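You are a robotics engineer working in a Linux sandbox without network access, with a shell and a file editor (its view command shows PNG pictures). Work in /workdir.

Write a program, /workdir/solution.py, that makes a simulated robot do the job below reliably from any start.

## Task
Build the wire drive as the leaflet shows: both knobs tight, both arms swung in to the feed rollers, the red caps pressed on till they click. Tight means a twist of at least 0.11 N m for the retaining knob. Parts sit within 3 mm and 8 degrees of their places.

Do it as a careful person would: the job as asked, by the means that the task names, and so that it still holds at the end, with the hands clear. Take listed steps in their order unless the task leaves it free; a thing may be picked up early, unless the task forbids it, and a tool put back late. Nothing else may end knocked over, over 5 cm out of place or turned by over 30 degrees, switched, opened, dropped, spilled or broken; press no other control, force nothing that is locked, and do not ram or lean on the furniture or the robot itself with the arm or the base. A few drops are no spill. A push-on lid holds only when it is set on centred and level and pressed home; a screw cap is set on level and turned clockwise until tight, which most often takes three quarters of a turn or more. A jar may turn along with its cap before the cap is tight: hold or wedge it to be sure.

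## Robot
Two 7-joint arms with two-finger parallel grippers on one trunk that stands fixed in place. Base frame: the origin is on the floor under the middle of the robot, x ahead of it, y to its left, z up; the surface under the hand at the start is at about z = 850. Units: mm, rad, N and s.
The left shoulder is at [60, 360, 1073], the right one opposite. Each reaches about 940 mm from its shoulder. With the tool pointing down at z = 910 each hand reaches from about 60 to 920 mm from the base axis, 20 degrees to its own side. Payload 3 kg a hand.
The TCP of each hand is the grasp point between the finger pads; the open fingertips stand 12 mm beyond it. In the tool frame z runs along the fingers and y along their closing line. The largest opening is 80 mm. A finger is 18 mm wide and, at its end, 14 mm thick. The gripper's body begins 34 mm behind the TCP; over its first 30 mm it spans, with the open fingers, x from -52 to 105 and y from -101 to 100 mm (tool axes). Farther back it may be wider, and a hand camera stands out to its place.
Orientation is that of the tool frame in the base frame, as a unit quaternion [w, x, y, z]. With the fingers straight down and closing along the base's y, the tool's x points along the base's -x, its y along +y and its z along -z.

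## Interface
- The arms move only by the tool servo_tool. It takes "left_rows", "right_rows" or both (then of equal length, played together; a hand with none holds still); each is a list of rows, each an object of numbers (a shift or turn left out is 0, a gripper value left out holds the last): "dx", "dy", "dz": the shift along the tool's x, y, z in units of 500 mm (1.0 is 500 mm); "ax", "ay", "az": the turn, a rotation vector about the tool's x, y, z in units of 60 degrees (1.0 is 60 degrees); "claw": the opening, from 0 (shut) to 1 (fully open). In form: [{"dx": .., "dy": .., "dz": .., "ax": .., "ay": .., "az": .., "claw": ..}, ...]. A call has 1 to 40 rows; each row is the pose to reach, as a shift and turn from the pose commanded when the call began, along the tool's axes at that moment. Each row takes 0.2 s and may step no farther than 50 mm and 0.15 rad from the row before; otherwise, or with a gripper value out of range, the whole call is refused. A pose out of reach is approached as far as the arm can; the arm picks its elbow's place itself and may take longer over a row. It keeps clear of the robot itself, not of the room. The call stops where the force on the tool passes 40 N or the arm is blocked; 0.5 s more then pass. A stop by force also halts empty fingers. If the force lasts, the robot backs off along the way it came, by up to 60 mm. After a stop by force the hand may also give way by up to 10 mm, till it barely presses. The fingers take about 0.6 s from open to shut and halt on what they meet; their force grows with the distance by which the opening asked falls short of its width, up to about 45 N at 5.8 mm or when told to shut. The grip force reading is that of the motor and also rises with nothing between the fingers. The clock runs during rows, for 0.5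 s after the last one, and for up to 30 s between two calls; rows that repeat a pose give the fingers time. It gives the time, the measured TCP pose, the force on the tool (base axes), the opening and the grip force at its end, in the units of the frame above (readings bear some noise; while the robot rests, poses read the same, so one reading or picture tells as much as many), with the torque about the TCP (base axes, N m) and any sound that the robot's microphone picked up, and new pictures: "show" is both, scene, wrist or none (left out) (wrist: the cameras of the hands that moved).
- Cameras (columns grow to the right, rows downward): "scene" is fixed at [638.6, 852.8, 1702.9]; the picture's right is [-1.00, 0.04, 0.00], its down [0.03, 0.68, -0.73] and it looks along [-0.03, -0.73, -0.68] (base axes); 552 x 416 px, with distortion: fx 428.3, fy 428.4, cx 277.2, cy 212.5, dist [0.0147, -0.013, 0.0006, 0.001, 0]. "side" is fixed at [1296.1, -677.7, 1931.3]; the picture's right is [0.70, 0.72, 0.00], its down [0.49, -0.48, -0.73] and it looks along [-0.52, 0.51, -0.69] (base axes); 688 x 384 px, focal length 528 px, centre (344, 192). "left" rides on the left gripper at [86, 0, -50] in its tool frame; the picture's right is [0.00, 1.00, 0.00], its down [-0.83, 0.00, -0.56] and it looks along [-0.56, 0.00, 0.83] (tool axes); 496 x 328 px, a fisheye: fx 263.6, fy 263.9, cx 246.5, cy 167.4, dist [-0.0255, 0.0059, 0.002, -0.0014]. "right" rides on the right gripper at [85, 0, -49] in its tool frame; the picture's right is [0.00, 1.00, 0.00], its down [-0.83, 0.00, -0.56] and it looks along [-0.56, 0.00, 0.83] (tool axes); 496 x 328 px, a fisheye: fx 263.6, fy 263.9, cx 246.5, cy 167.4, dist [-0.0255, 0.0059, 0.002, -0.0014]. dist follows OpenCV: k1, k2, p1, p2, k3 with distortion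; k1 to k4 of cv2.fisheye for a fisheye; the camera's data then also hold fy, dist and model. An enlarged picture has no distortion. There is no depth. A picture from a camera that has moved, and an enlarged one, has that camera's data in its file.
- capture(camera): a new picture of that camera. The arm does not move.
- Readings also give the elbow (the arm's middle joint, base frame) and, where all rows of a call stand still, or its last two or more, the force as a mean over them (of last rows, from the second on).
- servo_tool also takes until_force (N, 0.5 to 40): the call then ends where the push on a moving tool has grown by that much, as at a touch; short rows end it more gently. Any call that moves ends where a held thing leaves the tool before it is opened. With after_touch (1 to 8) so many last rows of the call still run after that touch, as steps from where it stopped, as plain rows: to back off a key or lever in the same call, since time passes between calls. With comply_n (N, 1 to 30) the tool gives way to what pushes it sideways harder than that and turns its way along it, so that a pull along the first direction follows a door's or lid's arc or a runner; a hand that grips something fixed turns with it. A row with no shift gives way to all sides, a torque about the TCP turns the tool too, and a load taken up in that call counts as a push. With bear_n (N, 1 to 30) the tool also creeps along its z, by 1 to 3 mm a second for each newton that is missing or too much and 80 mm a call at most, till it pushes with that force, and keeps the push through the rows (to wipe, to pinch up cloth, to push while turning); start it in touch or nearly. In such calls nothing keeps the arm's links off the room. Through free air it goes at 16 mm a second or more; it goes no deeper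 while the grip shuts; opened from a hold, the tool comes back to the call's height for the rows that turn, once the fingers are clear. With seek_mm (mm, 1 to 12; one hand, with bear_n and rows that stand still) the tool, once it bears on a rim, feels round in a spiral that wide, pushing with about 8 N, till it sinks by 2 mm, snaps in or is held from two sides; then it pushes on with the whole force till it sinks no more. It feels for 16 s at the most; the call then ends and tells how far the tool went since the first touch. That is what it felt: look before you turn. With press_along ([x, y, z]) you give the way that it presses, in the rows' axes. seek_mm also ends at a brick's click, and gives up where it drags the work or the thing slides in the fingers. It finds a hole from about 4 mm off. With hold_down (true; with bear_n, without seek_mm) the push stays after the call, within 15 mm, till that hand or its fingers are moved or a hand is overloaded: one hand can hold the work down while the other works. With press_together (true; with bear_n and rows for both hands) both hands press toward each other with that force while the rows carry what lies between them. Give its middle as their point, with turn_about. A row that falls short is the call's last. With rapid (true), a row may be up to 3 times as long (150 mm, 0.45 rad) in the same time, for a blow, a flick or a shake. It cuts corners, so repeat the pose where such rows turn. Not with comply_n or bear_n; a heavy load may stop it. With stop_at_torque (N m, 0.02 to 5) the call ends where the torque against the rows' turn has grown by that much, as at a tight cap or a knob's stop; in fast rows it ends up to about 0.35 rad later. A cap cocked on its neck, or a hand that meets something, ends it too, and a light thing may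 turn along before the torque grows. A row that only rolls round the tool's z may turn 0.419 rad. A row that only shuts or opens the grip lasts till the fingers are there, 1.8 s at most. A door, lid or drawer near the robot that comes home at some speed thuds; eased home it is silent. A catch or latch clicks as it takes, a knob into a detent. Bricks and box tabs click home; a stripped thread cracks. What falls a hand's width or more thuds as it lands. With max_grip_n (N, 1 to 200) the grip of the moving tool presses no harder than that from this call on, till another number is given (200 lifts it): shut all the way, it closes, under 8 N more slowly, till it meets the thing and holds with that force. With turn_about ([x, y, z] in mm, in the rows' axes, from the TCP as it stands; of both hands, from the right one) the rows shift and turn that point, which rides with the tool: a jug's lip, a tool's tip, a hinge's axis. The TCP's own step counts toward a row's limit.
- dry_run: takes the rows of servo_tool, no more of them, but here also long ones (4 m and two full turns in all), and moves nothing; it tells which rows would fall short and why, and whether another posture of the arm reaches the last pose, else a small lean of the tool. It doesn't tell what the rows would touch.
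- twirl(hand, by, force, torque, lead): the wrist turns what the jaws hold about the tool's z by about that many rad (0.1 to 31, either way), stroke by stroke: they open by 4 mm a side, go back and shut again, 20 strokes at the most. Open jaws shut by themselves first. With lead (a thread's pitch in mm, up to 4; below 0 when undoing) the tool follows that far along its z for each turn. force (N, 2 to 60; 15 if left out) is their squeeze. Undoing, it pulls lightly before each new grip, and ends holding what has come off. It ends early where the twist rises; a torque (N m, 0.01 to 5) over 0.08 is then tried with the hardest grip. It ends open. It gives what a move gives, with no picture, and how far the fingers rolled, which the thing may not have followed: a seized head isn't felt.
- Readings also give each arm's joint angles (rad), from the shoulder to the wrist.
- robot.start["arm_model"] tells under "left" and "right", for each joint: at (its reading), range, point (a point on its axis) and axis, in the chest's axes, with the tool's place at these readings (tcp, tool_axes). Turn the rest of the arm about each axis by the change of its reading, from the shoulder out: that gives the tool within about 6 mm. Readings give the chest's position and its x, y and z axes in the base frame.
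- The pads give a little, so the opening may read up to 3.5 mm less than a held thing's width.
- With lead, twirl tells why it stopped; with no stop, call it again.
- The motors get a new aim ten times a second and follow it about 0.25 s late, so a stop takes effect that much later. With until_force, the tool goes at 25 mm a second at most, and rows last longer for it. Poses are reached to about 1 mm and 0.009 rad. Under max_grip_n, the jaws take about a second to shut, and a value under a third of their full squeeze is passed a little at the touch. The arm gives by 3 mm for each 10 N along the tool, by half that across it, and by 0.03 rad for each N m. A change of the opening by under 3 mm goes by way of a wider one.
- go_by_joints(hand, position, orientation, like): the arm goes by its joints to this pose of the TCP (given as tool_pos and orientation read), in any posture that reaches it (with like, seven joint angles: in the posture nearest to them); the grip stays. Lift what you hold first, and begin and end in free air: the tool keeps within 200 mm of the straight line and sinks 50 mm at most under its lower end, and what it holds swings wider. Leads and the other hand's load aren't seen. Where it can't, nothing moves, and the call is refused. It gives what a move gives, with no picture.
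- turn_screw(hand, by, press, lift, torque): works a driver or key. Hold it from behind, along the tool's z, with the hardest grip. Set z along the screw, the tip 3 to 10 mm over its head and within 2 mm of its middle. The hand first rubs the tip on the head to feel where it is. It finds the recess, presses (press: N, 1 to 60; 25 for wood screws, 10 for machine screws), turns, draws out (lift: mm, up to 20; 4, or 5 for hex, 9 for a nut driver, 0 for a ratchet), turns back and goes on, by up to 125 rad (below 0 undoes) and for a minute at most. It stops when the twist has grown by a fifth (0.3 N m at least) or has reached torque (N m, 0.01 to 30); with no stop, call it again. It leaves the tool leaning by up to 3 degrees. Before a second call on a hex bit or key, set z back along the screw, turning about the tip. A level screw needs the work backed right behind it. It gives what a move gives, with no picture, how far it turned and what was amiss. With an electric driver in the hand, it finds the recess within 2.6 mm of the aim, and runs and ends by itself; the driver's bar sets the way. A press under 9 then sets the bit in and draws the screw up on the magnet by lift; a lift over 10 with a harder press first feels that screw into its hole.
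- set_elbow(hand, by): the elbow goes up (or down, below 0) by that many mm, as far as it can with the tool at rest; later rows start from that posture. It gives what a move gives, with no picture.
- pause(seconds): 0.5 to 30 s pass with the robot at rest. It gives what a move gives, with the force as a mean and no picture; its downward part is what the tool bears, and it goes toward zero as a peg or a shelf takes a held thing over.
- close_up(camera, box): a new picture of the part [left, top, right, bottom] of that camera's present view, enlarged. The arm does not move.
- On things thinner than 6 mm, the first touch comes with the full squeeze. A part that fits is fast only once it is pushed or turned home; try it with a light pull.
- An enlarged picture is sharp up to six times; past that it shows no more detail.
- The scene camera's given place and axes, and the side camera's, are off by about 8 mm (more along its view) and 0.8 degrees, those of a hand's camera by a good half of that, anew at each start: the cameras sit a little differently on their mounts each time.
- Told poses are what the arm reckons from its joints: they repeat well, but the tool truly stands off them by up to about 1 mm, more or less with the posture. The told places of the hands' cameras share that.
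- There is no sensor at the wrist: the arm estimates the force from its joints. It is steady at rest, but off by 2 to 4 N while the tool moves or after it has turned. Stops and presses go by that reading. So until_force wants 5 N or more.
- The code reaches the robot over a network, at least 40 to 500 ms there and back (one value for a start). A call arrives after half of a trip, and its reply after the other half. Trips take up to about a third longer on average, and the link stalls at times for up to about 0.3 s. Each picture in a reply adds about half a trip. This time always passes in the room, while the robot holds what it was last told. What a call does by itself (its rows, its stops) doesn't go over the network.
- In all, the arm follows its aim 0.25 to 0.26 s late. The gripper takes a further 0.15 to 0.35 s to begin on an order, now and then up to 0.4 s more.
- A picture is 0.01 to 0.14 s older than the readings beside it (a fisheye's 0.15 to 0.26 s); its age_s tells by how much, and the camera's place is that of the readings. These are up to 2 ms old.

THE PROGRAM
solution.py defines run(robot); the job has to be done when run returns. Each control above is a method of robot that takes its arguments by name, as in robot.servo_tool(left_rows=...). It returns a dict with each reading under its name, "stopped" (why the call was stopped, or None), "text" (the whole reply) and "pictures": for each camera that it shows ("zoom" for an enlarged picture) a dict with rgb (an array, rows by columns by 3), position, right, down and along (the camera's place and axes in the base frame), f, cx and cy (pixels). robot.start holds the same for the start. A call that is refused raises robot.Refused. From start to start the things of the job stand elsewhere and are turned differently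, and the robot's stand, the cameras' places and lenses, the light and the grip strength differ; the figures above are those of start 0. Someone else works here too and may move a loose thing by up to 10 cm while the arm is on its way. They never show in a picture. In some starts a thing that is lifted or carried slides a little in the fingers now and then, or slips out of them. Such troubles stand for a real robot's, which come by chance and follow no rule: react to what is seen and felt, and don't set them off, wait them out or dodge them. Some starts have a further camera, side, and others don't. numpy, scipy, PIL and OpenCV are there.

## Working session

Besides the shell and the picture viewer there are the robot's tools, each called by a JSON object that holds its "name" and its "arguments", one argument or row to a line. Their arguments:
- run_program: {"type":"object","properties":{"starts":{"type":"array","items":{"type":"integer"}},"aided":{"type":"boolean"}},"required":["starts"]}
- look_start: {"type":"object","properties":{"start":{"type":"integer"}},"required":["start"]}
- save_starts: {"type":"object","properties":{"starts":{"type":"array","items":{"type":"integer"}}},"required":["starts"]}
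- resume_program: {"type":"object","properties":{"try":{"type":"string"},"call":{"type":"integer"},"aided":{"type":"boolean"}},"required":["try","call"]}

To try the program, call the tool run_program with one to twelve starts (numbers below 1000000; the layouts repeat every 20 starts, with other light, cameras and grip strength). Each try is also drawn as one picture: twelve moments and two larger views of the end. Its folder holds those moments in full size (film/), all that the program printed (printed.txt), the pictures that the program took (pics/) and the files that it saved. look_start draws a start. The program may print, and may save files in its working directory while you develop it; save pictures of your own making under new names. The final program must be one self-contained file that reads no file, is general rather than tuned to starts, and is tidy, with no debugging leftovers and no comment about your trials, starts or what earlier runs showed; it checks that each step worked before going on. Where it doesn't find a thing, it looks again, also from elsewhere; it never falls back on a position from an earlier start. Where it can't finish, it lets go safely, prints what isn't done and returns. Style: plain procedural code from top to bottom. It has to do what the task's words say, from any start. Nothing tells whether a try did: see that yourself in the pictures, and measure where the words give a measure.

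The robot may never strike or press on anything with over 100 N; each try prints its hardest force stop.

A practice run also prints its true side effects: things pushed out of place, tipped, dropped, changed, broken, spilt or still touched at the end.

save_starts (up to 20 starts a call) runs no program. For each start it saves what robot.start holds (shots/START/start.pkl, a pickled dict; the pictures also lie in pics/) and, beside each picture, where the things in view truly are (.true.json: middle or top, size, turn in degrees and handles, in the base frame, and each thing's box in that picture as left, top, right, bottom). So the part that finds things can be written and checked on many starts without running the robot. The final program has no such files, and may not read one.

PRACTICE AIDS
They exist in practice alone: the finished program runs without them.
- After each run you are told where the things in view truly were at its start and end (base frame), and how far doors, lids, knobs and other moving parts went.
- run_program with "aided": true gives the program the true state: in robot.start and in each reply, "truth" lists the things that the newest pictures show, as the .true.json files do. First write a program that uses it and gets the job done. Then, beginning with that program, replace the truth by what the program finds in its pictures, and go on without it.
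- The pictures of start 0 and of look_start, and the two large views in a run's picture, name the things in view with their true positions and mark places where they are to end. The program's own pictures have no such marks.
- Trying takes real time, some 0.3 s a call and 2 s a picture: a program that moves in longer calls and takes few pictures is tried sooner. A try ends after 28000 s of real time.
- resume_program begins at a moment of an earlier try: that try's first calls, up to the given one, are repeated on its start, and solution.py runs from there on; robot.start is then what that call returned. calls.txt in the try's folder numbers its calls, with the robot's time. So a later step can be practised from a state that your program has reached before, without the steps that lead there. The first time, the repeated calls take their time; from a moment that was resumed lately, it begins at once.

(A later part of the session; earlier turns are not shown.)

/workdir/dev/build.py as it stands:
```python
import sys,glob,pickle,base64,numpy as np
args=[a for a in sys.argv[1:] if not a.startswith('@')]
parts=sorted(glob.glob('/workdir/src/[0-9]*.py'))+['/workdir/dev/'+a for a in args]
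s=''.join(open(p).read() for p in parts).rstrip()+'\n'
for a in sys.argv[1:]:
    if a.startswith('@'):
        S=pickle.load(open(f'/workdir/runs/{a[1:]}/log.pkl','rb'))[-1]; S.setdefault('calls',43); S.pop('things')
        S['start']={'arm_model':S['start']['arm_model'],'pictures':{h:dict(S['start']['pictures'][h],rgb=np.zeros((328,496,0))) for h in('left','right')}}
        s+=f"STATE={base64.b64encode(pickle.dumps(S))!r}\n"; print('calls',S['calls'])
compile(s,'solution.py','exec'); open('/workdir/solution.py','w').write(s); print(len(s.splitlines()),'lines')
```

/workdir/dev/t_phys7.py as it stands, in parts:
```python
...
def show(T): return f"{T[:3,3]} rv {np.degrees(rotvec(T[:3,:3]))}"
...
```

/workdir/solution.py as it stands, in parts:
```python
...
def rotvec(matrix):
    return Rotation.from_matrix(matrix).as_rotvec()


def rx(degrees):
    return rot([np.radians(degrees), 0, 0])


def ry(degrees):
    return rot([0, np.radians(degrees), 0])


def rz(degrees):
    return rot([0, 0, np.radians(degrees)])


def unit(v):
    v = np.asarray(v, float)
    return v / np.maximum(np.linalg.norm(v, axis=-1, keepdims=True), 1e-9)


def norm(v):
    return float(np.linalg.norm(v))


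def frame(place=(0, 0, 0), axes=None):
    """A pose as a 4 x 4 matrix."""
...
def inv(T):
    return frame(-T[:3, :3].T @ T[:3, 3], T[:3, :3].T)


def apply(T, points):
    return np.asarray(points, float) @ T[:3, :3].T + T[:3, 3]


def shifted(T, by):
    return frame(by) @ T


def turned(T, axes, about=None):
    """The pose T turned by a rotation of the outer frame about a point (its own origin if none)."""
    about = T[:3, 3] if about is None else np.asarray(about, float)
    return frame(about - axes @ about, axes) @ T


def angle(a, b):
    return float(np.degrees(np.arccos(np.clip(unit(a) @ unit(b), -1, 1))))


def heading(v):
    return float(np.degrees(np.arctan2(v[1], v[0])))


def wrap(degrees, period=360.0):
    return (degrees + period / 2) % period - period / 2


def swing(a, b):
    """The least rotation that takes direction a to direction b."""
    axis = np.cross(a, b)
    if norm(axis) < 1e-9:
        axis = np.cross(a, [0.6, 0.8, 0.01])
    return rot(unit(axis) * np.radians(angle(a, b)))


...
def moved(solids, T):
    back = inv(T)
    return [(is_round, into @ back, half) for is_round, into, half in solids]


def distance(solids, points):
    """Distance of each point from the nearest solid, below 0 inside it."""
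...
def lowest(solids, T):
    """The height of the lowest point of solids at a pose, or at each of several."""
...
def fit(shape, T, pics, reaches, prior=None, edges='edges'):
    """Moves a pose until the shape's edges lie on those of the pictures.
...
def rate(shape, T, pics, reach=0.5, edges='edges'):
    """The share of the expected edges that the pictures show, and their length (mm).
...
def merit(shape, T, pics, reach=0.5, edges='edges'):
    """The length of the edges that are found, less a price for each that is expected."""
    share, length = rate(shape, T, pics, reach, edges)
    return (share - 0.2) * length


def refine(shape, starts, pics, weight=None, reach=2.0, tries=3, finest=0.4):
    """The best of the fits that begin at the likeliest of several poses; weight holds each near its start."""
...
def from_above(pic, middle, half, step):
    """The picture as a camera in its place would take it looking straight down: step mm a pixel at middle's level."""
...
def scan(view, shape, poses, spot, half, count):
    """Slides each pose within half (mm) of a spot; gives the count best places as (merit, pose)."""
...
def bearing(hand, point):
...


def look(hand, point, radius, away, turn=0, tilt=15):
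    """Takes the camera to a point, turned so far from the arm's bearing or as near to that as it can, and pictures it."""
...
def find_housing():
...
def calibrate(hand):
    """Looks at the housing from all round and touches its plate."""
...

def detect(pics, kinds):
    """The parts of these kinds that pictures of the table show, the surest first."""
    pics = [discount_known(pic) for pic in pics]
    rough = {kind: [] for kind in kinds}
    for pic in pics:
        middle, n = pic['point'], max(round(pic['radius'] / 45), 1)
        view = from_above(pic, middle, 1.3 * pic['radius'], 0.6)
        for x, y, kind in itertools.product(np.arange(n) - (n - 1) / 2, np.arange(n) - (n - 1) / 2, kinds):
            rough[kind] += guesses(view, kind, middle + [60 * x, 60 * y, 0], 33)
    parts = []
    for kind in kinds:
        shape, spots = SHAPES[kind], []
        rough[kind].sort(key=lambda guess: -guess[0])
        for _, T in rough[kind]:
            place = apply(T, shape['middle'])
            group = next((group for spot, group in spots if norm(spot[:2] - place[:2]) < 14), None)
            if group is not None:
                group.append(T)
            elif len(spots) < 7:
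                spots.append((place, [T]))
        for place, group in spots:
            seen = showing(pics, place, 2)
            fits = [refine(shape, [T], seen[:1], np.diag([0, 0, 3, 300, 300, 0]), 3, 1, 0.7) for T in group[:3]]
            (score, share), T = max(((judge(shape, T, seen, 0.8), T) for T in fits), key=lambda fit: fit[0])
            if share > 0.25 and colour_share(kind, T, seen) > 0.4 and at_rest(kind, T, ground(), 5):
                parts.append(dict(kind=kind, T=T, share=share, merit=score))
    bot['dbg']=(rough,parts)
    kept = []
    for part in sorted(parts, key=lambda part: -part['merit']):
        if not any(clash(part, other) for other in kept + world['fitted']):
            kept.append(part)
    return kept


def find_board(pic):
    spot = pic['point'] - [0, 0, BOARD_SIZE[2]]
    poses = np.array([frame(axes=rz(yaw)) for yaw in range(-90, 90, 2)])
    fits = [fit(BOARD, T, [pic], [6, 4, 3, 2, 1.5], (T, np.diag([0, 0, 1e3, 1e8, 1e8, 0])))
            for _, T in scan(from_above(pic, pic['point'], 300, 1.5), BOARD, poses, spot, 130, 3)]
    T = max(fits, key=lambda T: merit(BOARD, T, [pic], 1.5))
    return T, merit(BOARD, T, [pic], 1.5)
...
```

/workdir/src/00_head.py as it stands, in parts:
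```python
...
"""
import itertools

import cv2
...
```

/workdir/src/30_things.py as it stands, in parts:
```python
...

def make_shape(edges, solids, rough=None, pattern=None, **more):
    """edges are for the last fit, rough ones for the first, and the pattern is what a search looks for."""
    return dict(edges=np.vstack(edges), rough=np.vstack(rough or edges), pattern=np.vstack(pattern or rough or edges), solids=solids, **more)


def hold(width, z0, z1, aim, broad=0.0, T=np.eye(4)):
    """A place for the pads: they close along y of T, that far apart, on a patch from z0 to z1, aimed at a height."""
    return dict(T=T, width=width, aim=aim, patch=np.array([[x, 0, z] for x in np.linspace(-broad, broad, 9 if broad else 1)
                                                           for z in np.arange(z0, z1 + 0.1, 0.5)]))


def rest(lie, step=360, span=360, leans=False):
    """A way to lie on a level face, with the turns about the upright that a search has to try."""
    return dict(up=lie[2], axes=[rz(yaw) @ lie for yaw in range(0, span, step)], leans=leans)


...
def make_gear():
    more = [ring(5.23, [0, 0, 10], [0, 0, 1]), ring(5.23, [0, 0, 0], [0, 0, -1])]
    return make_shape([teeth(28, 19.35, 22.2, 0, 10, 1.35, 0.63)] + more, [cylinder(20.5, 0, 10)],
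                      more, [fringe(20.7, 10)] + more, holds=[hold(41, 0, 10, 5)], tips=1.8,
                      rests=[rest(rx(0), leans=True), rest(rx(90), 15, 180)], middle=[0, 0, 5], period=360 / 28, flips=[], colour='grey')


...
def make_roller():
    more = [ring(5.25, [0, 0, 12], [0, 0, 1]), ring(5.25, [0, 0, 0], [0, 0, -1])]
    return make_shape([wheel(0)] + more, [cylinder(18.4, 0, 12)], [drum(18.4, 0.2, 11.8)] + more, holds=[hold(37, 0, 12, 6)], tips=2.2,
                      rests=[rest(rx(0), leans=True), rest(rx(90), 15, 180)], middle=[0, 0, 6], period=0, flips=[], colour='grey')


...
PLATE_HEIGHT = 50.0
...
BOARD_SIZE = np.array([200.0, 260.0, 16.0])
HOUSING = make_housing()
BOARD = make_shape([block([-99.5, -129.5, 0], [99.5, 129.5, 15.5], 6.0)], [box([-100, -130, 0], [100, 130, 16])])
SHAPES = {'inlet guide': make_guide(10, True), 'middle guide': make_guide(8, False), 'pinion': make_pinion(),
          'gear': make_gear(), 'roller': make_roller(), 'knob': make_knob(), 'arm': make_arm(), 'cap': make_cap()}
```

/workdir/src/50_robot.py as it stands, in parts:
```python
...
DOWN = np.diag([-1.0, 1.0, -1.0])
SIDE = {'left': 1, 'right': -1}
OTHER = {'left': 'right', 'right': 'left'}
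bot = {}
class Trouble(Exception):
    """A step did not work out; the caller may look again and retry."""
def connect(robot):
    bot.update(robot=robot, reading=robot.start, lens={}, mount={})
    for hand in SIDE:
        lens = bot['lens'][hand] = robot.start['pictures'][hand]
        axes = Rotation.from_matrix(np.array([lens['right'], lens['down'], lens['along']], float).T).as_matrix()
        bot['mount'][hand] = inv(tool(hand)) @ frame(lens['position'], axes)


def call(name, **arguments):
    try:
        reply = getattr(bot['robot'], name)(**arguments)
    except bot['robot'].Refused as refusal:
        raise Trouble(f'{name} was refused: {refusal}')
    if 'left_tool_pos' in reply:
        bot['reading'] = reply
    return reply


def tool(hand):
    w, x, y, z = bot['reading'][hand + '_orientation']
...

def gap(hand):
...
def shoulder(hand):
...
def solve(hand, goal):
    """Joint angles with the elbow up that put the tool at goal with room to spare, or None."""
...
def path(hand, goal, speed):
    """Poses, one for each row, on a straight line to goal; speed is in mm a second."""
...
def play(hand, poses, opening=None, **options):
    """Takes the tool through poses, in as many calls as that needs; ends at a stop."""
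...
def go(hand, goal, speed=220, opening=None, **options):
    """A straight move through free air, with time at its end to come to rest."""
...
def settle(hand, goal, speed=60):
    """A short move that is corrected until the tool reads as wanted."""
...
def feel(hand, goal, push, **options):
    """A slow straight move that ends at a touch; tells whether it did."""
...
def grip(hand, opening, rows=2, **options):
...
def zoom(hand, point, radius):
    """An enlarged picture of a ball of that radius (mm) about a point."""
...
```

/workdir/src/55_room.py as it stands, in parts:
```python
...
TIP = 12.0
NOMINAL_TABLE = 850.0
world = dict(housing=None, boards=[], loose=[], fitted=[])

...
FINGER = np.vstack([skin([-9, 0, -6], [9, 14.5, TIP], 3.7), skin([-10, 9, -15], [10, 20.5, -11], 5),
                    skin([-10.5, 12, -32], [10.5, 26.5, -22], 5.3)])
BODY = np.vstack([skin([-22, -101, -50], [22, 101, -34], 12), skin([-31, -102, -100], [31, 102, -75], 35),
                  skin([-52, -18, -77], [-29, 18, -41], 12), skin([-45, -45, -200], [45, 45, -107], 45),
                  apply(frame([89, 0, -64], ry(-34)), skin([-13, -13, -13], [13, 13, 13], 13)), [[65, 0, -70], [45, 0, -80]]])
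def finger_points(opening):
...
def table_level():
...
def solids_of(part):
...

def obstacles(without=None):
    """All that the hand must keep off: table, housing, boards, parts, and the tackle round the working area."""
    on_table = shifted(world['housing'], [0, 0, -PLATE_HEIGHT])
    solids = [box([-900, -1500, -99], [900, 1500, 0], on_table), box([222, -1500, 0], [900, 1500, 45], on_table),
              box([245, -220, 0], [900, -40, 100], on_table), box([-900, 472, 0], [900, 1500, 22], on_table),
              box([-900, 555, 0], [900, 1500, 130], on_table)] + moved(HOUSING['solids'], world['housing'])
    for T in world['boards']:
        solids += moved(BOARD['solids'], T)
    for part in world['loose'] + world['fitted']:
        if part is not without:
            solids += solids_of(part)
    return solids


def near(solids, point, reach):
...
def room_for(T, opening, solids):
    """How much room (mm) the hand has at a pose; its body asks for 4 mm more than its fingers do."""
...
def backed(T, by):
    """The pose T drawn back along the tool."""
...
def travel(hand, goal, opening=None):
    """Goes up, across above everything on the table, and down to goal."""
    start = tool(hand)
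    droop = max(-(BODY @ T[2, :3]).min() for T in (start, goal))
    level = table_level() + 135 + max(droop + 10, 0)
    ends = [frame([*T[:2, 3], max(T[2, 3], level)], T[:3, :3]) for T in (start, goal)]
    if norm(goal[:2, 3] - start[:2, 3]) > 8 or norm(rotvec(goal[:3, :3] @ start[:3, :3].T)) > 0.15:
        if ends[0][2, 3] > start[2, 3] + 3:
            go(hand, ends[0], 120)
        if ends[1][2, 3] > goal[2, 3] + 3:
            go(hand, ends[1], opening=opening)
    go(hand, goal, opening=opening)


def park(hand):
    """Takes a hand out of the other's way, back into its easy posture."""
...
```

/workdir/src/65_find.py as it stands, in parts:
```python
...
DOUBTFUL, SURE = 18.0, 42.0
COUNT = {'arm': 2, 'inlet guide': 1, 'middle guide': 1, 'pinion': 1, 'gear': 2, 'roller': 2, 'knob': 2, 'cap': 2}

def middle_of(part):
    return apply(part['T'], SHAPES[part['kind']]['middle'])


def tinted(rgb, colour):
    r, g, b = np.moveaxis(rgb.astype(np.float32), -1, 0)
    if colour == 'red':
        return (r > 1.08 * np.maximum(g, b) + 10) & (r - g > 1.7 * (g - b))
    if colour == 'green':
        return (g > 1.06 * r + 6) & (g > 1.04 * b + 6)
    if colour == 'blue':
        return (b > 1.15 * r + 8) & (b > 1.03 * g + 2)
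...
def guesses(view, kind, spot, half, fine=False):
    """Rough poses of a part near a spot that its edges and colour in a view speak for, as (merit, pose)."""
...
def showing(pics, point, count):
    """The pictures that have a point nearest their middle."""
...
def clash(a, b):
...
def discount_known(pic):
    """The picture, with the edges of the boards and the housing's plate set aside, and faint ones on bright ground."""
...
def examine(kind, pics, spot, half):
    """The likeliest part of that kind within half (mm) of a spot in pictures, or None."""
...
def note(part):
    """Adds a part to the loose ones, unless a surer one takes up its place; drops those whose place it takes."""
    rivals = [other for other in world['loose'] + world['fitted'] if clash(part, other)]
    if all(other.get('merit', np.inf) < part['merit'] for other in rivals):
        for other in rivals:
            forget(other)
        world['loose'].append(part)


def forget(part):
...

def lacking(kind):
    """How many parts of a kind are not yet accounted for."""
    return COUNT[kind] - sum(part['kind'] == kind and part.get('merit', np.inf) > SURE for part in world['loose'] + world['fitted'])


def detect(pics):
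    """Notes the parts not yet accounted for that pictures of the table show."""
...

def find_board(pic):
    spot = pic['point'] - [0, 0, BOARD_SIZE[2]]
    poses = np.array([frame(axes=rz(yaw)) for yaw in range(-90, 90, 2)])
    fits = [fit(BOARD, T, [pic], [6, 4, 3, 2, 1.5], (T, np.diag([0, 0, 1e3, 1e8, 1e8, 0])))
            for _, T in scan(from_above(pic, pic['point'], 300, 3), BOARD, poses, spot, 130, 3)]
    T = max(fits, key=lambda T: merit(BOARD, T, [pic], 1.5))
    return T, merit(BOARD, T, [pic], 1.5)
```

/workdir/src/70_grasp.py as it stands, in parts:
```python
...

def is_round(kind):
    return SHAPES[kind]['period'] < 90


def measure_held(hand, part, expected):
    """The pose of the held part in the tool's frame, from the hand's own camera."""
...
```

```bash
cd /workdir && python3 - <<'E'
s=open('src/65_find.py').read()
a=s.index("def lacking("); b=s.index("def find_board(")
s=s[:a]+'''def detect(pics, kinds):
    """Notes the parts of these kinds that pictures of the table show."""
    hints = {kind: [] for kind in kinds}
    for pic in pics:
        middle, n = pic['point'], round(pic['radius'] / 45)
        view = from_above(discount_known(pic), middle, 1.15 * pic['radius'], 1.2)
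        for x, y, kind in itertools.product(np.arange(n) - (n - 1) / 2, np.arange(n) - (n - 1) / 2, kinds):
            hints[kind] += [(score, apply(T, SHAPES[kind]['middle'])) for score, T in guesses(view, kind, middle + [60 * x, 60 * y, 0], 33)]
    for kind, _ in itertools.product(kinds, range(10)):
        sure = [part for part in world['loose'] + world['fitted'] if part['merit'] > SURE]
        taken = [solid for part in sure for solid in solids_of(part)]
        left = [hint for hint in hints[kind] if distance(taken, hint[1][None])[0] > 5]
        if left and sum(part['kind'] == kind for part in sure) < COUNT[kind]:
            place = max(left, key=lambda hint: hint[0])[1]
            hints[kind] = [hint for hint in left if norm(hint[1][:2] - place[:2]) > 12]
            for pic in showing(pics, place, 2):
                part = examine(kind, [pic], place, 12)
                if part:
                    note(part)
                if not part or part['merit'] > SURE:
                    break


def settled(part, pics):
    """The part let down on what it lies on, and squared with that where it lies flat."""
    shape, T = SHAPES[part['kind']], part['T']
    if shape['two_faced'] and T[2, 2] < 0:
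        T = T @ turned(np.eye(4), rx(180), shape['middle'])
    up = T[2, :3]
    flats = [[0, 0, 1], [0, 0, -1]] + ([unit(up * [1, 1, 0])] if is_round(part['kind']) else [*np.eye(3)[:2], *-np.eye(3)[:2]])
    flat = max(flats, key=lambda flat: up @ flat)
    lies_flat = angle(up, flat) < 6
    if lies_flat:
        T = turned(T, swing(T[:3, :3] @ flat, [0, 0, 1]), apply(T, shape['middle']))
    drop = min((table_level() + height - lowest(shape['solids'], T) for height in (0, BOARD_SIZE[2], PLATE_HEIGHT)), key=abs)
    T = shifted(T, [0, 0, drop * (abs(drop) < 4)])
    return dict(part, T=fit(shape, T, pics, [1.2, 0.9, 0.6], (T, np.diag([0, 0, 1e4, 1e8, 1e8, 0]))))


'''+s[b:]
s=s.replace("other.get('merit', np.inf)","other['merit']")
s=s[:s.index("def find_board(")]+'''def find_board(hand, point):
    """The pose of a parts board near a point, or None."""
    poses = np.array([frame(axes=rz(yaw)) for yaw in range(-90, 90, 2)])
    for turn in 0, -90:
        pic = look(hand, point, 230, 380, turn)
        fits = [fit(BOARD, T, [pic], [6, 4, 3, 2, 1.5], (T, np.diag([0, 0, 1e3, 1e8, 1e8, 0])))
                for _, T in scan(from_above(pic, point, 300, 3), BOARD, poses, point - [0, 0, BOARD_SIZE[2]], 130, 3)]
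        T = max(fits, key=lambda T: merit(BOARD, T, [pic], 1.5))
        if merit(BOARD, T, [pic], 1.5) > 150:
            return T
'''
s+='''

# ---------------------------------------------------------------- searching the table

def hands_for(*points):
    """Both hands, first the one with the shorter reach to these points."""
    return sorted(SIDE, key=lambda hand: max(norm(point[:2] - shoulder(hand)[:2]) for point in points))


def look_by(hands, *view):
    """A picture from the first of these hands that can take it."""
    try:
        return look(hands[0], *view)
    except Trouble:
        return look(hands[1], *view)


def survey(kinds, attempt=0):
    """Pictures the whole working area, each attempt from other places, and notes the boards and parts in it."""
    level = BOARD_SIZE[2] - PLATE_HEIGHT
    xs, ys = ((-125, 55), (410, 250, 85)) if attempt % 2 == 0 else ((-215, -45, 125), (490, 330, 170, 20))
    boards, pics = [], []
    for side in -1, 1:
        point = apply(world['housing'], [0, 305 * side, level])
        boards.append(find_board(hands_for(point)[0], point))
        for i, y in enumerate(ys[::-side]):
            for x in xs[::(-1) ** i]:
                point = apply(world['housing'], [x, y * side, level])
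                with contextlib.suppress(Trouble):
                    pics.append(look_by(hands_for(point), point, 130, 300, -60 * (attempt // 2), 18))
    world['boards'] = [fit(BOARD, T, pics, [3, 2, 1.5, 1], (T, np.diag([0, 0, 1e3, 1e8, 1e8, 0]))) for T in boards if T is not None]
    detect(pics, kinds)


def look_around(point):
    """Finds out anew what lies near a point."""
    for part in world['loose']:
        if norm(middle_of(part)[:2] - point[:2]) < 150:
            part['merit'] = min(part['merit'], DOUBTFUL)
    point = np.r_[point[:2], table_level() + BOARD_SIZE[2]]
    detect([look_by(hands_for(point), point, 160, 300, 0, 18)], list(COUNT))


def inspect(part, site):
    """The part as it lies now, from two close pictures; None if it is not there."""
    kind, point = part['kind'], middle_of(part)
    hands = hands_for(point, apply(world['housing'], site['seat'][:3, 3]))
    forget(part)
    pics = [look_by(hands, point, 70 if kind == 'arm' else 50, 190, turn, 12) for turn in (0, -90)]
    found = examine(kind, pics, point, 20)
    if found is None or found['share'] < 0.34 or found['merit'] < 30 or any(clash(found, other) for other in world['fitted']):
        return None
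    found = dict(settled(found, pics), merit=max(found['merit'], 2 * SURE))
    for other in [other for other in world['loose'] if clash(found, other)]:
        forget(other)
    world['loose'].append(found)
    return found


def find_part(site):
    """A loose part for a site, freshly measured."""
    kind, place = site['kind'], apply(world['housing'], site['seat'][:3, 3] * [1, 3, 1])
    for attempt in range(5):
        if attempt:
            survey([kind], attempt - 1)
        for _ in range(8):
            known = [part for part in world['loose'] if part['kind'] == kind]
            if not known:
                break
            part = min(known, key=lambda part: (-min(part['merit'], SURE), not part.get('handled'), norm(middle_of(part) - place)))
            found = inspect(part, site)
            if found:
                return found
            if part['merit'] > SURE:
                look_around(middle_of(part))
    raise Trouble(f'no {kind} is to be found')
'''
open('src/65_find.py','w').write(s)
s=open('src/00_head.py').read().replace("import itertools\n","import contextlib\nimport itertools\n")
open('src/00_head.py','w').write(s)
s=open('src/30_things.py').read()
s=s.replace("def make_shape(edges, solids, rough=None, pattern=None, **more):","def make_shape(edges, solids, rough=None, pattern=None, two_faced=False, **more):")
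s=s.replace("pattern=np.vstack(pattern or rough or edges), solids=solids, **more)","pattern=np.vstack(pattern or rough or edges),\n                solids=solids, two_faced=two_faced, **more)")
s=s.replace("period=360 / 28, flips=[], colour='grey')","period=360 / 28, flips=[], colour='grey',\n                      two_faced=True)").replace("middle=[0, 0, 6], period=0, flips=[], colour='grey')","middle=[0, 0, 6], period=0, flips=[], colour='grey',\n                      two_faced=True)")
s=s.replace("return dict(T=T, width=width, aim=aim, patch=np.array([[x, 0, z] for x in np.linspace(-broad, broad, 9 if broad else 1)\n                                                           for z in np.arange(z0, z1 + 0.1, 0.5)]))",
"patch = [[x, 0, z] for x in np.linspace(-broad, broad, 9 if broad else 1) for z in np.arange(z0 + 0.25, z1, 0.5)]\n    return dict(T=T, width=width, aim=aim, patch=np.array(patch), height=z1 - z0, spins=range(0, 360, 180 if broad else 10))")
s=s.replace("return dict(up=lie[2], axes=","return dict(axes=")
s=s.rstrip()+'''


def make_site(name, kind, place, top, yaw=0.0):
    """Where a part goes, in the housing's frame; top is the height of the pin that it goes over."""
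    return dict(name=name, kind=kind, seat=frame(place, rz(yaw)), top=top)


ENDS = ('first', 1), ('second', -1)
SITES = [make_site('inlet guide', 'inlet guide', [0, 88, 0], 12, -90), make_site('middle guide', 'middle guide', [0, 0, 0], 12, -90),
         make_site('pinion', 'pinion', [-35.9, 0, 0], 18),
         *(make_site(f'{name} {kind}', kind, [-19, 36 * end, z], 30.5) for kind, z in (('gear', 0), ('roller', 10), ('knob', 22)) for name, end in ENDS),
         *(make_site(f'{name} arm', 'arm', [42, 82 * end, 0], 31, heading([-23, -46 * end])) for name, end in ENDS),
         *(make_site(f'{name} cap', 'cap', [42, 82 * end, 23], 31) for name, end in ENDS)]


'''
open('src/30_things.py','w').write(s)
s=open('src/55_room.py').read()
s=s.replace("world = dict(housing=None, boards=[], loose=[], fitted=[])","world = dict(housing=None, boards=[], loose=[], fitted=[], held=None, failed=[])")
s=s.replace("droop = max(-(BODY @ T[2, :3]).min() for T in (start, goal))","droop = max(-(BODY @ T[2, :3]).min() for T in [start] + path(hand, goal, 400))")
s=s.replace('''def obstacles(without=None):''','''def middle_of(part):
    return apply(part['T'], SHAPES[part['kind']]['middle'])


def move_housing(T):
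    for part in world['fitted']:
        part['T'] = T @ inv(world['housing']) @ part['T']
    world['housing'] = T


def obstacles(without=None):''')
open('src/55_room.py','w').write(s)
s=open('src/65_find.py').read()
s=s.replace('''def middle_of(part):
    return apply(part['T'], SHAPES[part['kind']]['middle'])


''','''def is_round(kind):
    return SHAPES[kind]['period'] < 90


''')
open('src/65_find.py','w').write(s)
s=open('src/50_robot.py').read()
s=s.replace("lens={}, mount={})","lens={}, mount={}, heard='')")
s=s.replace("""        bot['reading'] = reply
    return reply""","""        bot['reading'] = reply
    bot['heard'] += ' '.join(line for line in reply['text'].splitlines() if line.startswith('heard'))
    return reply""")
open('src/50_robot.py','w').write(s)
E
git init -q 2>/dev/null; rm src/70_grasp.py
cat > src/70_plan.py <<'E'


# ---------------------------------------------------------------- planning grips
# A grip G is the tool's pose in the part's frame; its inverse P is the part's pose in the tool's frame.

ROOM = 1.2
SWUNG_OUT = 12.0
LEANED = np.array([frame(axes=ry(tilt) @ DOWN) for tilt in range(-60, 70, 3)])
LOWEST_FINGER = (LEANED[:, 2, :3] @ FINGER.T).min(1)
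LOWEST_BODY = (LEANED[:, 2, :3] @ BODY.T).min(1) - 4


def bite(hold, G):
    """How much (mm) of a hold's patch lies well under the pads; G is in the hold's frame."""
    x, _, z = apply(inv(G), hold['patch']).T
    return np.clip(np.min([9 - np.abs(x), z + 6, TIP - z], axis=0) / 3, 0, 1).mean() * hold['height']


def upright_grips(part):
    """Grips along the part's axis, in which it can go straight on its pins, as (cost, grip, width)."""
    shape = SHAPES[part['kind']]
    for hold, higher in itertools.product(shape['holds'], (0, 2.5, 5)):
        G = frame([0, 0, shape['tips'] + TIP + higher], DOWN)
        if bite(hold, G) > 4 and hold['width'] < 30 + 20 * is_round(part['kind']):
            for spin in hold['spins']:
                yield higher + 3 * (hold is not shape['holds'][0]), hold['T'] @ turned(G, rz(spin)), hold['width']


def drop_costs(kind, P):
    """For each lean of the tool, how far from upright a part is once let go, and how far the hand is above its foot."""
    poses = LEANED @ P
    tilt = np.degrees(np.arccos(np.clip(poses[:, 2, 2], -1, 1)))
    askew = np.abs(wrap(tilt, 90))
    foot = lowest(SHAPES[kind]['solids'], poses)
    tube_down = (kind == 'inlet guide') & (poses[:, 2, 0] < -0.5)
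    cost = np.where((askew < 23) & ~tube_down & (LOWEST_FINGER - foot > ROOM), 100 * np.round(tilt / 90) + askew, np.inf)
    return cost, LOWEST_BODY - foot


def leaned_grips(part):
    """Grips from which the part can be put down again, cheaper the nearer to upright that is."""
    shape, T = SHAPES[part['kind']], part['T']
    floor = lowest(shape['solids'], T)
    for hold in shape['holds']:
        for spin in hold['spins']:
            base = hold['T'] @ frame(axes=rz(spin + heading(T[2, :3]) * (len(hold['spins']) > 2)))
            up = (T @ base)[2, :3]
            for tilt in range(-48, 64, 6) if abs(up[1]) < 0.3 else ():
                aim = frame([0, 0, hold['aim']], ry(heading([up[2], up[0]]) + tilt) @ DOWN)
                for aside, back in itertools.product((-6, -3, 0, 3, 6), (0, 2, 4, 6, 8, 10)):
                    G = aim @ frame([aside, 0, -back])
                    level = (T @ base @ G)[2]
                    if min((FINGER @ level[:3]).min(), (BODY @ level[:3]).min() - 4) + level[3] > min(floor, table_level() + 1) + ROOM:
                        held = bite(hold, G)
                        cost, spare = drop_costs(part['kind'], inv(base @ G))
                        if held > 4.5 and np.isfinite(cost[spare > ROOM]).any():
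                            yield (cost[spare > ROOM].min() + 1.5 * max(12 - held, 0) + 0.3 * abs(aside) + 0.05 * abs(tilt), base @ G,
                                   hold['width'])


def reachable(hand, *poses):
    """Whether the arm can take these poses, the first of which must not have failed it before."""
    return not any(hand == who and norm(T[:3, 3] - poses[0][:3, 3]) < 15 and norm(rotvec(T[:3, :3] @ poses[0][:3, :3].T)) < 0.4
                   for who, T in world['failed']) and all(solve(hand, T) is not None for T in poses)


def way_in(part, G, width, solids):
    """The widest opening with which the fingers get round a part, and the room that they have; None if there is none."""
    goal, own = part['T'] @ G, moved(SHAPES[part['kind']]['solids'], inv(G))
    if room_for(goal, width, solids) > ROOM and distance(own, finger_points(width + 1.5)).min() > 0:
        for opening in width + 14, width + 9, width + 6:
            if room_for(goal, opening, solids) > ROOM and min(room_for(frame([0, 0, -back]), opening, own) for back in (0, 8, 16)) > 1.7:
                room = min(room_for(backed(goal, back), opening, solids) for back in (4, 12, 24, 40))
                if room > ROOM:
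                    return opening, room


def way_on(hand, site, P, width):
    """The pose (in the housing's frame) in which a held part goes on its pins with room for the hand, or None."""
    kind, H = site['kind'], world['housing']
    solids = near(obstacles(), apply(H, site['seat'][:3, 3]), 150)
    spins = [SWUNG_OUT * np.sign(site['seat'][1, 3])] if kind == 'arm' else range(0, 360, 10 if is_round(kind) else SHAPES[kind]['period'])
    options = []
    for spin in spins:
        seat = site['seat'] @ frame(axes=rz(spin))
        goal = H @ seat @ inv(P)
        ends = [goal] + [H @ site['seat'] @ inv(P)] * (kind == 'arm')
        room = min(room_for(shifted(T, [0, 0, 1.5]), opening, solids) for T in ends for opening in (width, width + 7))
        if room > 1.5:
            options.append((min(room, 3.5) - 0.004 * abs(wrap(heading(-goal[:3, 0]) - bearing(hand, goal[:3, 3]) + 45)), seat, ends))
    for _, seat, ends in sorted(options, key=lambda option: -option[0]):
        if reachable(hand, *ends, shifted(ends[0], [0, 0, 70])):
            return seat


def plan_pick(part, site):
    """The hand, grip, width and opening with which to take a part: straight to its site if that can be done."""
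    hands = hands_for(middle_of(part), apply(world['housing'], site['seat'][:3, 3]))
    solids = near(obstacles(part), middle_of(part), 220)
    options, checked = [], {}
    for cost, G, width in upright_grips(part) if part['T'][2, 2] > 0.6 else ():
        way = way_in(part, G, width, solids)
        if way:
            options.append((cost - 0.4 * (way[0] - width) - 1.5 * min(way[1], 5), G, width, way[0]))
    for hand in hands:
        for _, G, width, opening in sorted(options, key=lambda option: option[0] + 0.01 * abs(
                wrap(heading(-(part['T'] @ option[1])[:3, 0]) - bearing(hand, middle_of(part)) + 45))):
            alike = (hand, width, G[2, 3], is_round(part['kind']) or heading(G[:3, 0]))
            if checked.get(alike, True) and reachable(hand, part['T'] @ G, backed(part['T'] @ G, 40)):
                checked[alike] = way_on(hand, site, inv(G), width) is not None
                if checked[alike]:
                    return hand, G, width, opening
    options = []
    for cost, G, width in sorted(leaned_grips(part), key=lambda grip: grip[0]):
        if options and cost > min(option[0] for option in options):
            break
        way = way_in(part, G, width, solids)
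        for hand in hands if way else ():
            if reachable(hand, part['T'] @ G, backed(part['T'] @ G, 40)):
                options.append((cost + 0.4 * (width + 14 - way[0]) + 1.5 * max(4 - way[1], 0) + 4 * hands.index(hand), hand, G, width, way[0]))
                break
    if not options:
        raise Trouble(f'there is no way to grip the {part["kind"]}')
    return min(options, key=lambda option: option[0])[1:]


def free_spots(hand, site):
    """Places on the boards, else on the table, where a part can be put down and taken up again; the best first."""
    H, spots = world['housing'], []
    others = moved(HOUSING['solids'], H) + [solid for part in world['loose'] for solid in solids_of(part)]
    for x, y in itertools.product(range(-170, 130, 20), range(-440, 441, 20)):
        spot = apply(H, [x, y, -PLATE_HEIGHT])
        inside = max([(BOARD_SIZE[:2] / 2 - np.abs(apply(inv(T), spot)[:2])).min() for T in world['boards']] + [-99])
        spot[2] += BOARD_SIZE[2] * (inside > 0)
        free = distance(others, spot[None])[0]
        stretch = min(max(norm(p[:2] - shoulder(who)[:2]) for p in (spot, apply(H, site['seat'][:3, 3]))) for who in SIDE)
        if abs(inside + 10) > 35 and free > 45 and norm(spot[:2] - shoulder(hand)[:2]) < 780:
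            spots.append((min(free, 110) + min(abs(inside), 45) - 60 * (inside < 0) - max(stretch - 660, 0)
                          - 0.06 * norm(spot - tool(hand)[:3, 3]), spot))
    return [spot for _, spot in sorted(spots, key=lambda spot: -spot[0])]


def plan_drop(hand, site, P, width):
    """The tool's pose at which to let go of a held part, as near to upright as can be."""
    shape, solids, spots = SHAPES[site['kind']], obstacles(), free_spots(hand, site)
    cost, spare = drop_costs(site['kind'], P)
    cost = cost + np.where(spare > ROOM, 0, np.where(spare > -12, 8, np.inf))
    for some in spots[:24], spots[24:200:4]:
        for i in np.argsort(cost)[:np.isfinite(cost).sum()]:
            for spot in some:
                close = near(solids, spot, 230)
                for turn in 0, -30, 30, -60, 60, -90, 90, -120, 120, -150, 150, 180:
                    goal = turned(LEANED[i], rz(bearing(hand, spot) - 45 + turn))
                    goal = shifted(goal, spot - np.r_[apply(goal @ P, shape['middle'])[:2], lowest(shape['solids'], goal @ P)])
                    if all(room_for(backed(goal, back), width + 10, close) > ROOM + back / 10 for back in (0, 20)) and distance(
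                            close, apply(shifted(goal @ P, [0, 0, 8]), shape['edges'][::9, :3])).min() > 7 and reachable(hand, goal, backed(goal, 40)):
                        return goal
    raise Trouble(f'there is no place to put the {site["kind"]} down')
E
cat > src/75_handle.py <<'E'


# ---------------------------------------------------------------- picking up and putting down

def picture_of(hand, kind, T, margin):
    span = apply(T, SHAPES[kind]['edges'][:, :3])
    middle = (span.min(0) + span.max(0)) / 2
    return zoom(hand, middle, np.linalg.norm(span - middle, axis=1).max() + margin)


def best_of(shape, starts, pic, weight, count=4):
    """The best fit from the likeliest of many starts, and the share of its edges found."""
    starts = sorted(starts, key=lambda T: -merit(shape, T, [pic], 1.2, 'rough'))[:count]
    T = max((refine(shape, T, [pic], weight, 1.5, 0.35) for T in starts), key=lambda T: merit(shape, T, [pic], 0.4))
    return T, rate(shape, T, [pic], 0.4)[0]


def check_held():
    held = world['held']
    if abs(gap(held['hand']) - held['width'] + 1) > 3.2:
        raise Trouble(f'the {held["kind"]} is not in the fingers')


def measure_held():
    """Finds the held part's pose in the fingers with the hand's camera; tells whether it could."""
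    check_held()
    held = world['held']
    shape, here = SHAPES[held['kind']], tool(held['hand'])
    pic = picture_of(held['hand'], held['kind'], here @ held['P'], 6)
    axes = np.kron(np.eye(2), here[:3, :3])
    loose, stiff = (axes @ np.diag([0.1, 1, 0.1, roll, pitch, 20]) @ axes.T for roll, pitch in ((3000, 100), (1e6, 1e6)))
    for shifts, pitches in ((-3, -1.5, 0, 1.5, 3), (0, -6, 6)), (range(-10, 11, 2), range(-24, 25, 8)):
        starts = [here @ frame([x, 0, z], ry(pitch)) @ held['P'] for x in shifts for z in shifts for pitch in pitches]
        T, share = best_of(shape, starts, pic, loose, 5)
        if share > 0.42:
            break
    if share < 0.3:
        return False
    axis = (here @ held['P'])[:3, 2]
    if angle(T[:3, 2], axis) < 3:
        T = turned(T, swing(T[:3, 2], axis), apply(T, shape['middle']))
        T = fit(shape, T, [pic], [0.8, 0.6, 0.45, 0.35], (T, stiff))
    held['P'] = inv(here) @ T
    return True


def pick(part, hand, G, width, opening):
    """Takes up a part, after a last look from just above it."""
    kind, shape = part['kind'], SHAPES[part['kind']]
    world['failed'].append((hand, part['T'] @ G))
    park(OTHER[hand])
    travel(hand, backed(part['T'] @ G, 40), opening)
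    pic = picture_of(hand, kind, part['T'], 8)
    starts = [shifted(part['T'], [x, y, 0]) for x in (-2, 0, 2) for y in (-2, 0, 2)]
    T, share = best_of(shape, starts, pic, np.diag([0.05, 0.05, 1e4, 1e8, 1e8, 100]), 3)
    if share < 0.27:
        world['failed'].pop()
        raise Trouble(f'the {kind} is no longer where it was')
    if is_round(kind):
        G = inv(T) @ shifted(part['T'], T[:3, 3] - part['T'][:3, 3]) @ G
    goal = T @ G
    settle(hand, backed(goal, 24), 80)
    if feel(hand, goal, 7, speed=25) and (inv(tool(hand)) @ goal)[2, 3] > 2:
        raise Trouble(f'the fingers met something on their way to the {kind}')
    forget(part)
    world['held'] = dict(hand=hand, kind=kind, width=width, P=inv(G))
    grip(hand, 0)
    check_held()
    go(hand, shifted(tool(hand), [0, 0, 45]), 70)
    check_held()
    world['failed'].pop()


def let_go(hand, wider):
    """Opens the fingers by that much and draws them back; gives the part as it was held."""
    held, world['held'] = world['held'], None
    part = dict(kind=held['kind'], T=tool(hand) @ held['P'], merit=2 * SURE, handled=True)
    grip(hand, held['width'] + wider, 4)
    go(hand, backed(tool(hand), 40), 70)
    return part


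def put_down(site):
    """Lays the held part on a free spot, turned as far toward upright as the hand can."""
    held = world['held']
    hand, solids = held['hand'], SHAPES[held['kind']]['solids']
    goal = plan_drop(hand, site, held['P'], held['width'])
    floor = lowest(solids, goal @ held['P'])
    world['failed'].append((hand, goal))
    travel(hand, shifted(goal, [0, 0, 30]))
    measure_held()
    goal = shifted(goal, [0, 0, floor - lowest(solids, goal @ held['P'])])
    settle(hand, shifted(goal, [0, 0, 8]))
    if feel(hand, goal, 6, speed=12) and tool(hand)[2, 3] > goal[2, 3] + 4:
        raise Trouble(f'the hand met something as it put the {held["kind"]} down')
    world['failed'].pop()
    world['loose'].append(let_go(hand, 10))
E
cat > src/80_install.py <<'E'


# ---------------------------------------------------------------- putting parts on

KNOB_TORQUE = 0.18


def fitted_solids():
    return [solid for part in world['fitted'] for solid in solids_of(part)]


def measure_site(hand, site):
    """Brings the housing's pose up to date from a picture of a site, taken past the held part."""
    H, held = world['housing'], world['held']
    pic = zoom(hand, apply(H, [*site['seat'][:2, 3], site['top']]), 75)
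    pic['screens'] += fitted_solids() + moved(SHAPES[held['kind']]['solids'], tool(hand) @ held['P'])
    weight = np.diag([0.3, 0.3, 1e4, 1e8, 1e8, 1e4])
    for shifts in (0,), (-3, 0, 3), (-9, -6, -3, 0, 3, 6, 9):
        starts = [shifted(H, [x, y, 0]) for x in shifts for y in shifts]
        T = max((fit(HOUSING, T, [pic], [2.5, 2, 1.5, 1, 0.7, 0.5, 0.5], (T, weight)) for T in starts), key=lambda T: merit(HOUSING, T, [pic]))
        if rate(HOUSING, T, [pic])[0] > 0.35:
            break
    if rate(HOUSING, T, [pic])[0] < 0.22:
        raise Trouble('the housing is not where it was')
    move_housing(T)


def on_pin(hand, site, T):
    """Pictures a part that should be on its pin somewhere above the seat T; gives its pose, or None."""
    shape = SHAPES[site['kind']]
    rise = site['top'] - site['seat'][2, 3]
    pic = picture_of(hand, site['kind'], shifted(T, [0, 0, rise / 2]), rise / 2 + 5)
    pic['screens'] += fitted_solids()
    starts = [shifted(T, [x, y, z]) for z in np.arange(0, rise + 1, 1.5) for x, y in ((0, 0), (1.5, 0), (-1.5, 0), (0, 1.5), (0, -1.5))]
    found, share = best_of(shape, starts, pic, np.diag([0.3, 0.3, 0.02, 1e5, 1e5, 20]), 6)
    return found if share > 0.27 else None


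def slide_on(hand, site, goal):
    """Lowers the held part over its pin until the tool is at goal, feeling for the bore if it meets the rim."""
    rise = site['top'] - site['seat'][2, 3]
    settle(hand, shifted(goal, [0, 0, rise + 3]))
    for push in 7, 12, 0, 12, 0, 14:
        if push:
            feel(hand, shifted(tool(hand), [0, 0, goal[2, 3] - tool(hand)[2, 3] - 0.7 * push]), push)
        else:
            play(hand, [tool(hand)] * 2, bear_n=10, seek_mm=3)
        check_held()
        if tool(hand)[2, 3] < goal[2, 3] + 2:
            return
    raise Trouble(f'the {site["name"]} does not go on')


def swing_in(hand, site):
    """Turns the held arm about its post until its roller meets the feed roller."""
    now = tool(hand) @ world['held']['P']
    home = heading((world['housing'] @ site['seat'])[:3, 0]) - 1.8 * np.sign(site['seat'][1, 3])
    goal = turned(shifted(tool(hand), [0, 0, 0.4]), rz(wrap(home - heading(now[:3, 0]))), now[:3, 3])
    play(hand, path(hand, goal, 20) + [goal])


def press_home(hand):
    """Presses the held cap until it clicks."""
    for push in 10, 16, 24, 32:
        if 'snap' in bot['heard'] or 'click' in bot['heard']:
            return
        feel(hand, shifted(tool(hand), [0, 0, -2 - 0.65 * push]), push, speed=12)
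    if 'snap' not in bot['heard'] and 'click' not in bot['heard']:
        raise Trouble('the cap does not click')


def screw_on(hand, site, goal):
    """Sets the held knob on its stud and turns it down until it is tight."""
    rise, G = site['top'] - site['seat'][2, 3], inv(world['held']['P'])
    seat = goal @ world['held']['P']
    settle(hand, shifted(goal, [0, 0, rise + 3]))
    if not feel(hand, shifted(goal, [0, 0, rise - 7]), 6, speed=12):
        raise Trouble('the knob did not meet its stud')
    check_held()
    world['held'], height = None, rise
    for by in 8, 14, 14, 14, 14, 14, 14:
        tight = 'twist' in str(call('twirl', hand=hand, by=by, force=25, torque=KNOB_TORQUE, lead=1.25)['stopped'])
        knob = on_pin(hand, site, seat)
        if knob is not None:
            seat, height = shifted(seat, (knob - seat)[:3, 3] * [1, 1, 0]), knob[2, 3] - seat[2, 3]
            if tight and height < 2:
                go(hand, shifted(tool(hand), [0, 0, 40]), 70)
                return seat
            settle(hand, frame(knob[:3, 3] + [0, 0, G[2, 3]], tool(hand)[:3, :3]))
    raise Trouble('the knob does not go down tight')


def install(site):
    """Puts the held part in its place; gives False, still holding it, if it does not lie right in the fingers for that."""
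    held, kind = world['held'], site['kind']
    hand, rise = held['hand'], site['top'] - site['seat'][2, 3]
    for attempt in range(2):
        straight = angle(held['P'][:3, 2], [0, 0, -1]) < (3 if kind == 'knob' else 10) and (kind != 'knob' or abs(held['P'][0, 3]) < 1.5)
        seat = way_on(hand, site, held['P'], held['width']) if straight else None
        if seat is None:
            return False
        if attempt == 0:
            travel(hand, shifted(world['housing'] @ seat @ inv(held['P']), [0, 0, rise + 30]))
            if not measure_held():
                return False
    go(hand, shifted(world['housing'] @ seat @ inv(held['P']), [0, 0, rise + 30]))
    measure_site(hand, site)
    goal = world['housing'] @ seat @ inv(held['P'])
    bot['heard'] = ''
    if kind == 'knob':
        T = screw_on(hand, site, goal)
    else:
        slide_on(hand, site, goal)
        if kind == 'arm':
            swing_in(hand, site)
        if kind == 'cap':
            press_home(hand)
        T = let_go(hand, 6)['T']
        T = shifted(T, (world['housing'] @ seat - T)[:3, 3] * [0, 0, 1])
        found = on_pin(hand, site, T)
        if found is None or found[2, 3] > T[2, 3] + 2.5:
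            raise Trouble(f'the {site["name"]} is not seen in its place')
    world['fitted'].append(dict(kind=kind, T=T, merit=np.inf))
    return True


E
cat > src/90_run.py <<'E'
# ---------------------------------------------------------------- the job

def recover(site):
    """After trouble: draws the hands back, lays down what they still hold, and looks at what lies there."""
    held = world['held']
    low = min(SIDE, key=lambda hand: tool(hand)[2, 3])
    point = tool(low)[:3, 3]
    if held and abs(gap(held['hand']) - held['width'] + 1) < 3.2:
        go(held['hand'], shifted(tool(held['hand']), [0, 0, 45]), 50)
        measure_held()
        put_down(site)
    else:
        world['held'] = None
        if held:
            grip(low, held['width'] + 8)
        go(low, backed(tool(low), 40), 60)
        look_around(point)


def fit_part(site):
    """Finds a part for a site and handles it, as often as it takes, until it is in its place."""
    for _ in range(12):
        try:
            if world['held']:
                recover(site)
            part = find_part(site)
            pick(part, *plan_pick(part, site))
            if measure_held() and install(site):
                return
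            put_down(site)
        except Trouble as trouble:
            print(f'{site["name"]}: {trouble}')
            with contextlib.suppress(Trouble):
                recover(site)
    raise Trouble(f'the {site["name"]} could not be fitted')


def run(robot):
    connect(robot)
    try:
        find_housing()
        for hand in 'left', 'right':
            calibrate(hand)
        survey(list(COUNT))
        for site in SITES:
            fit_part(site)
        print('The wire drive is built.')
    except Trouble as trouble:
        print(f'Stopped: {trouble}. Not done:', ', '.join(site['name'] for site in SITES[len(world['fitted']):]))
    for hand in SIDE:
        with contextlib.suppress(Trouble):
            park(hand)
E
python3 dev/build.py && python3 -c "
import runpy; runpy.run_path('solution.py')"
```

```text
1708 lines
```

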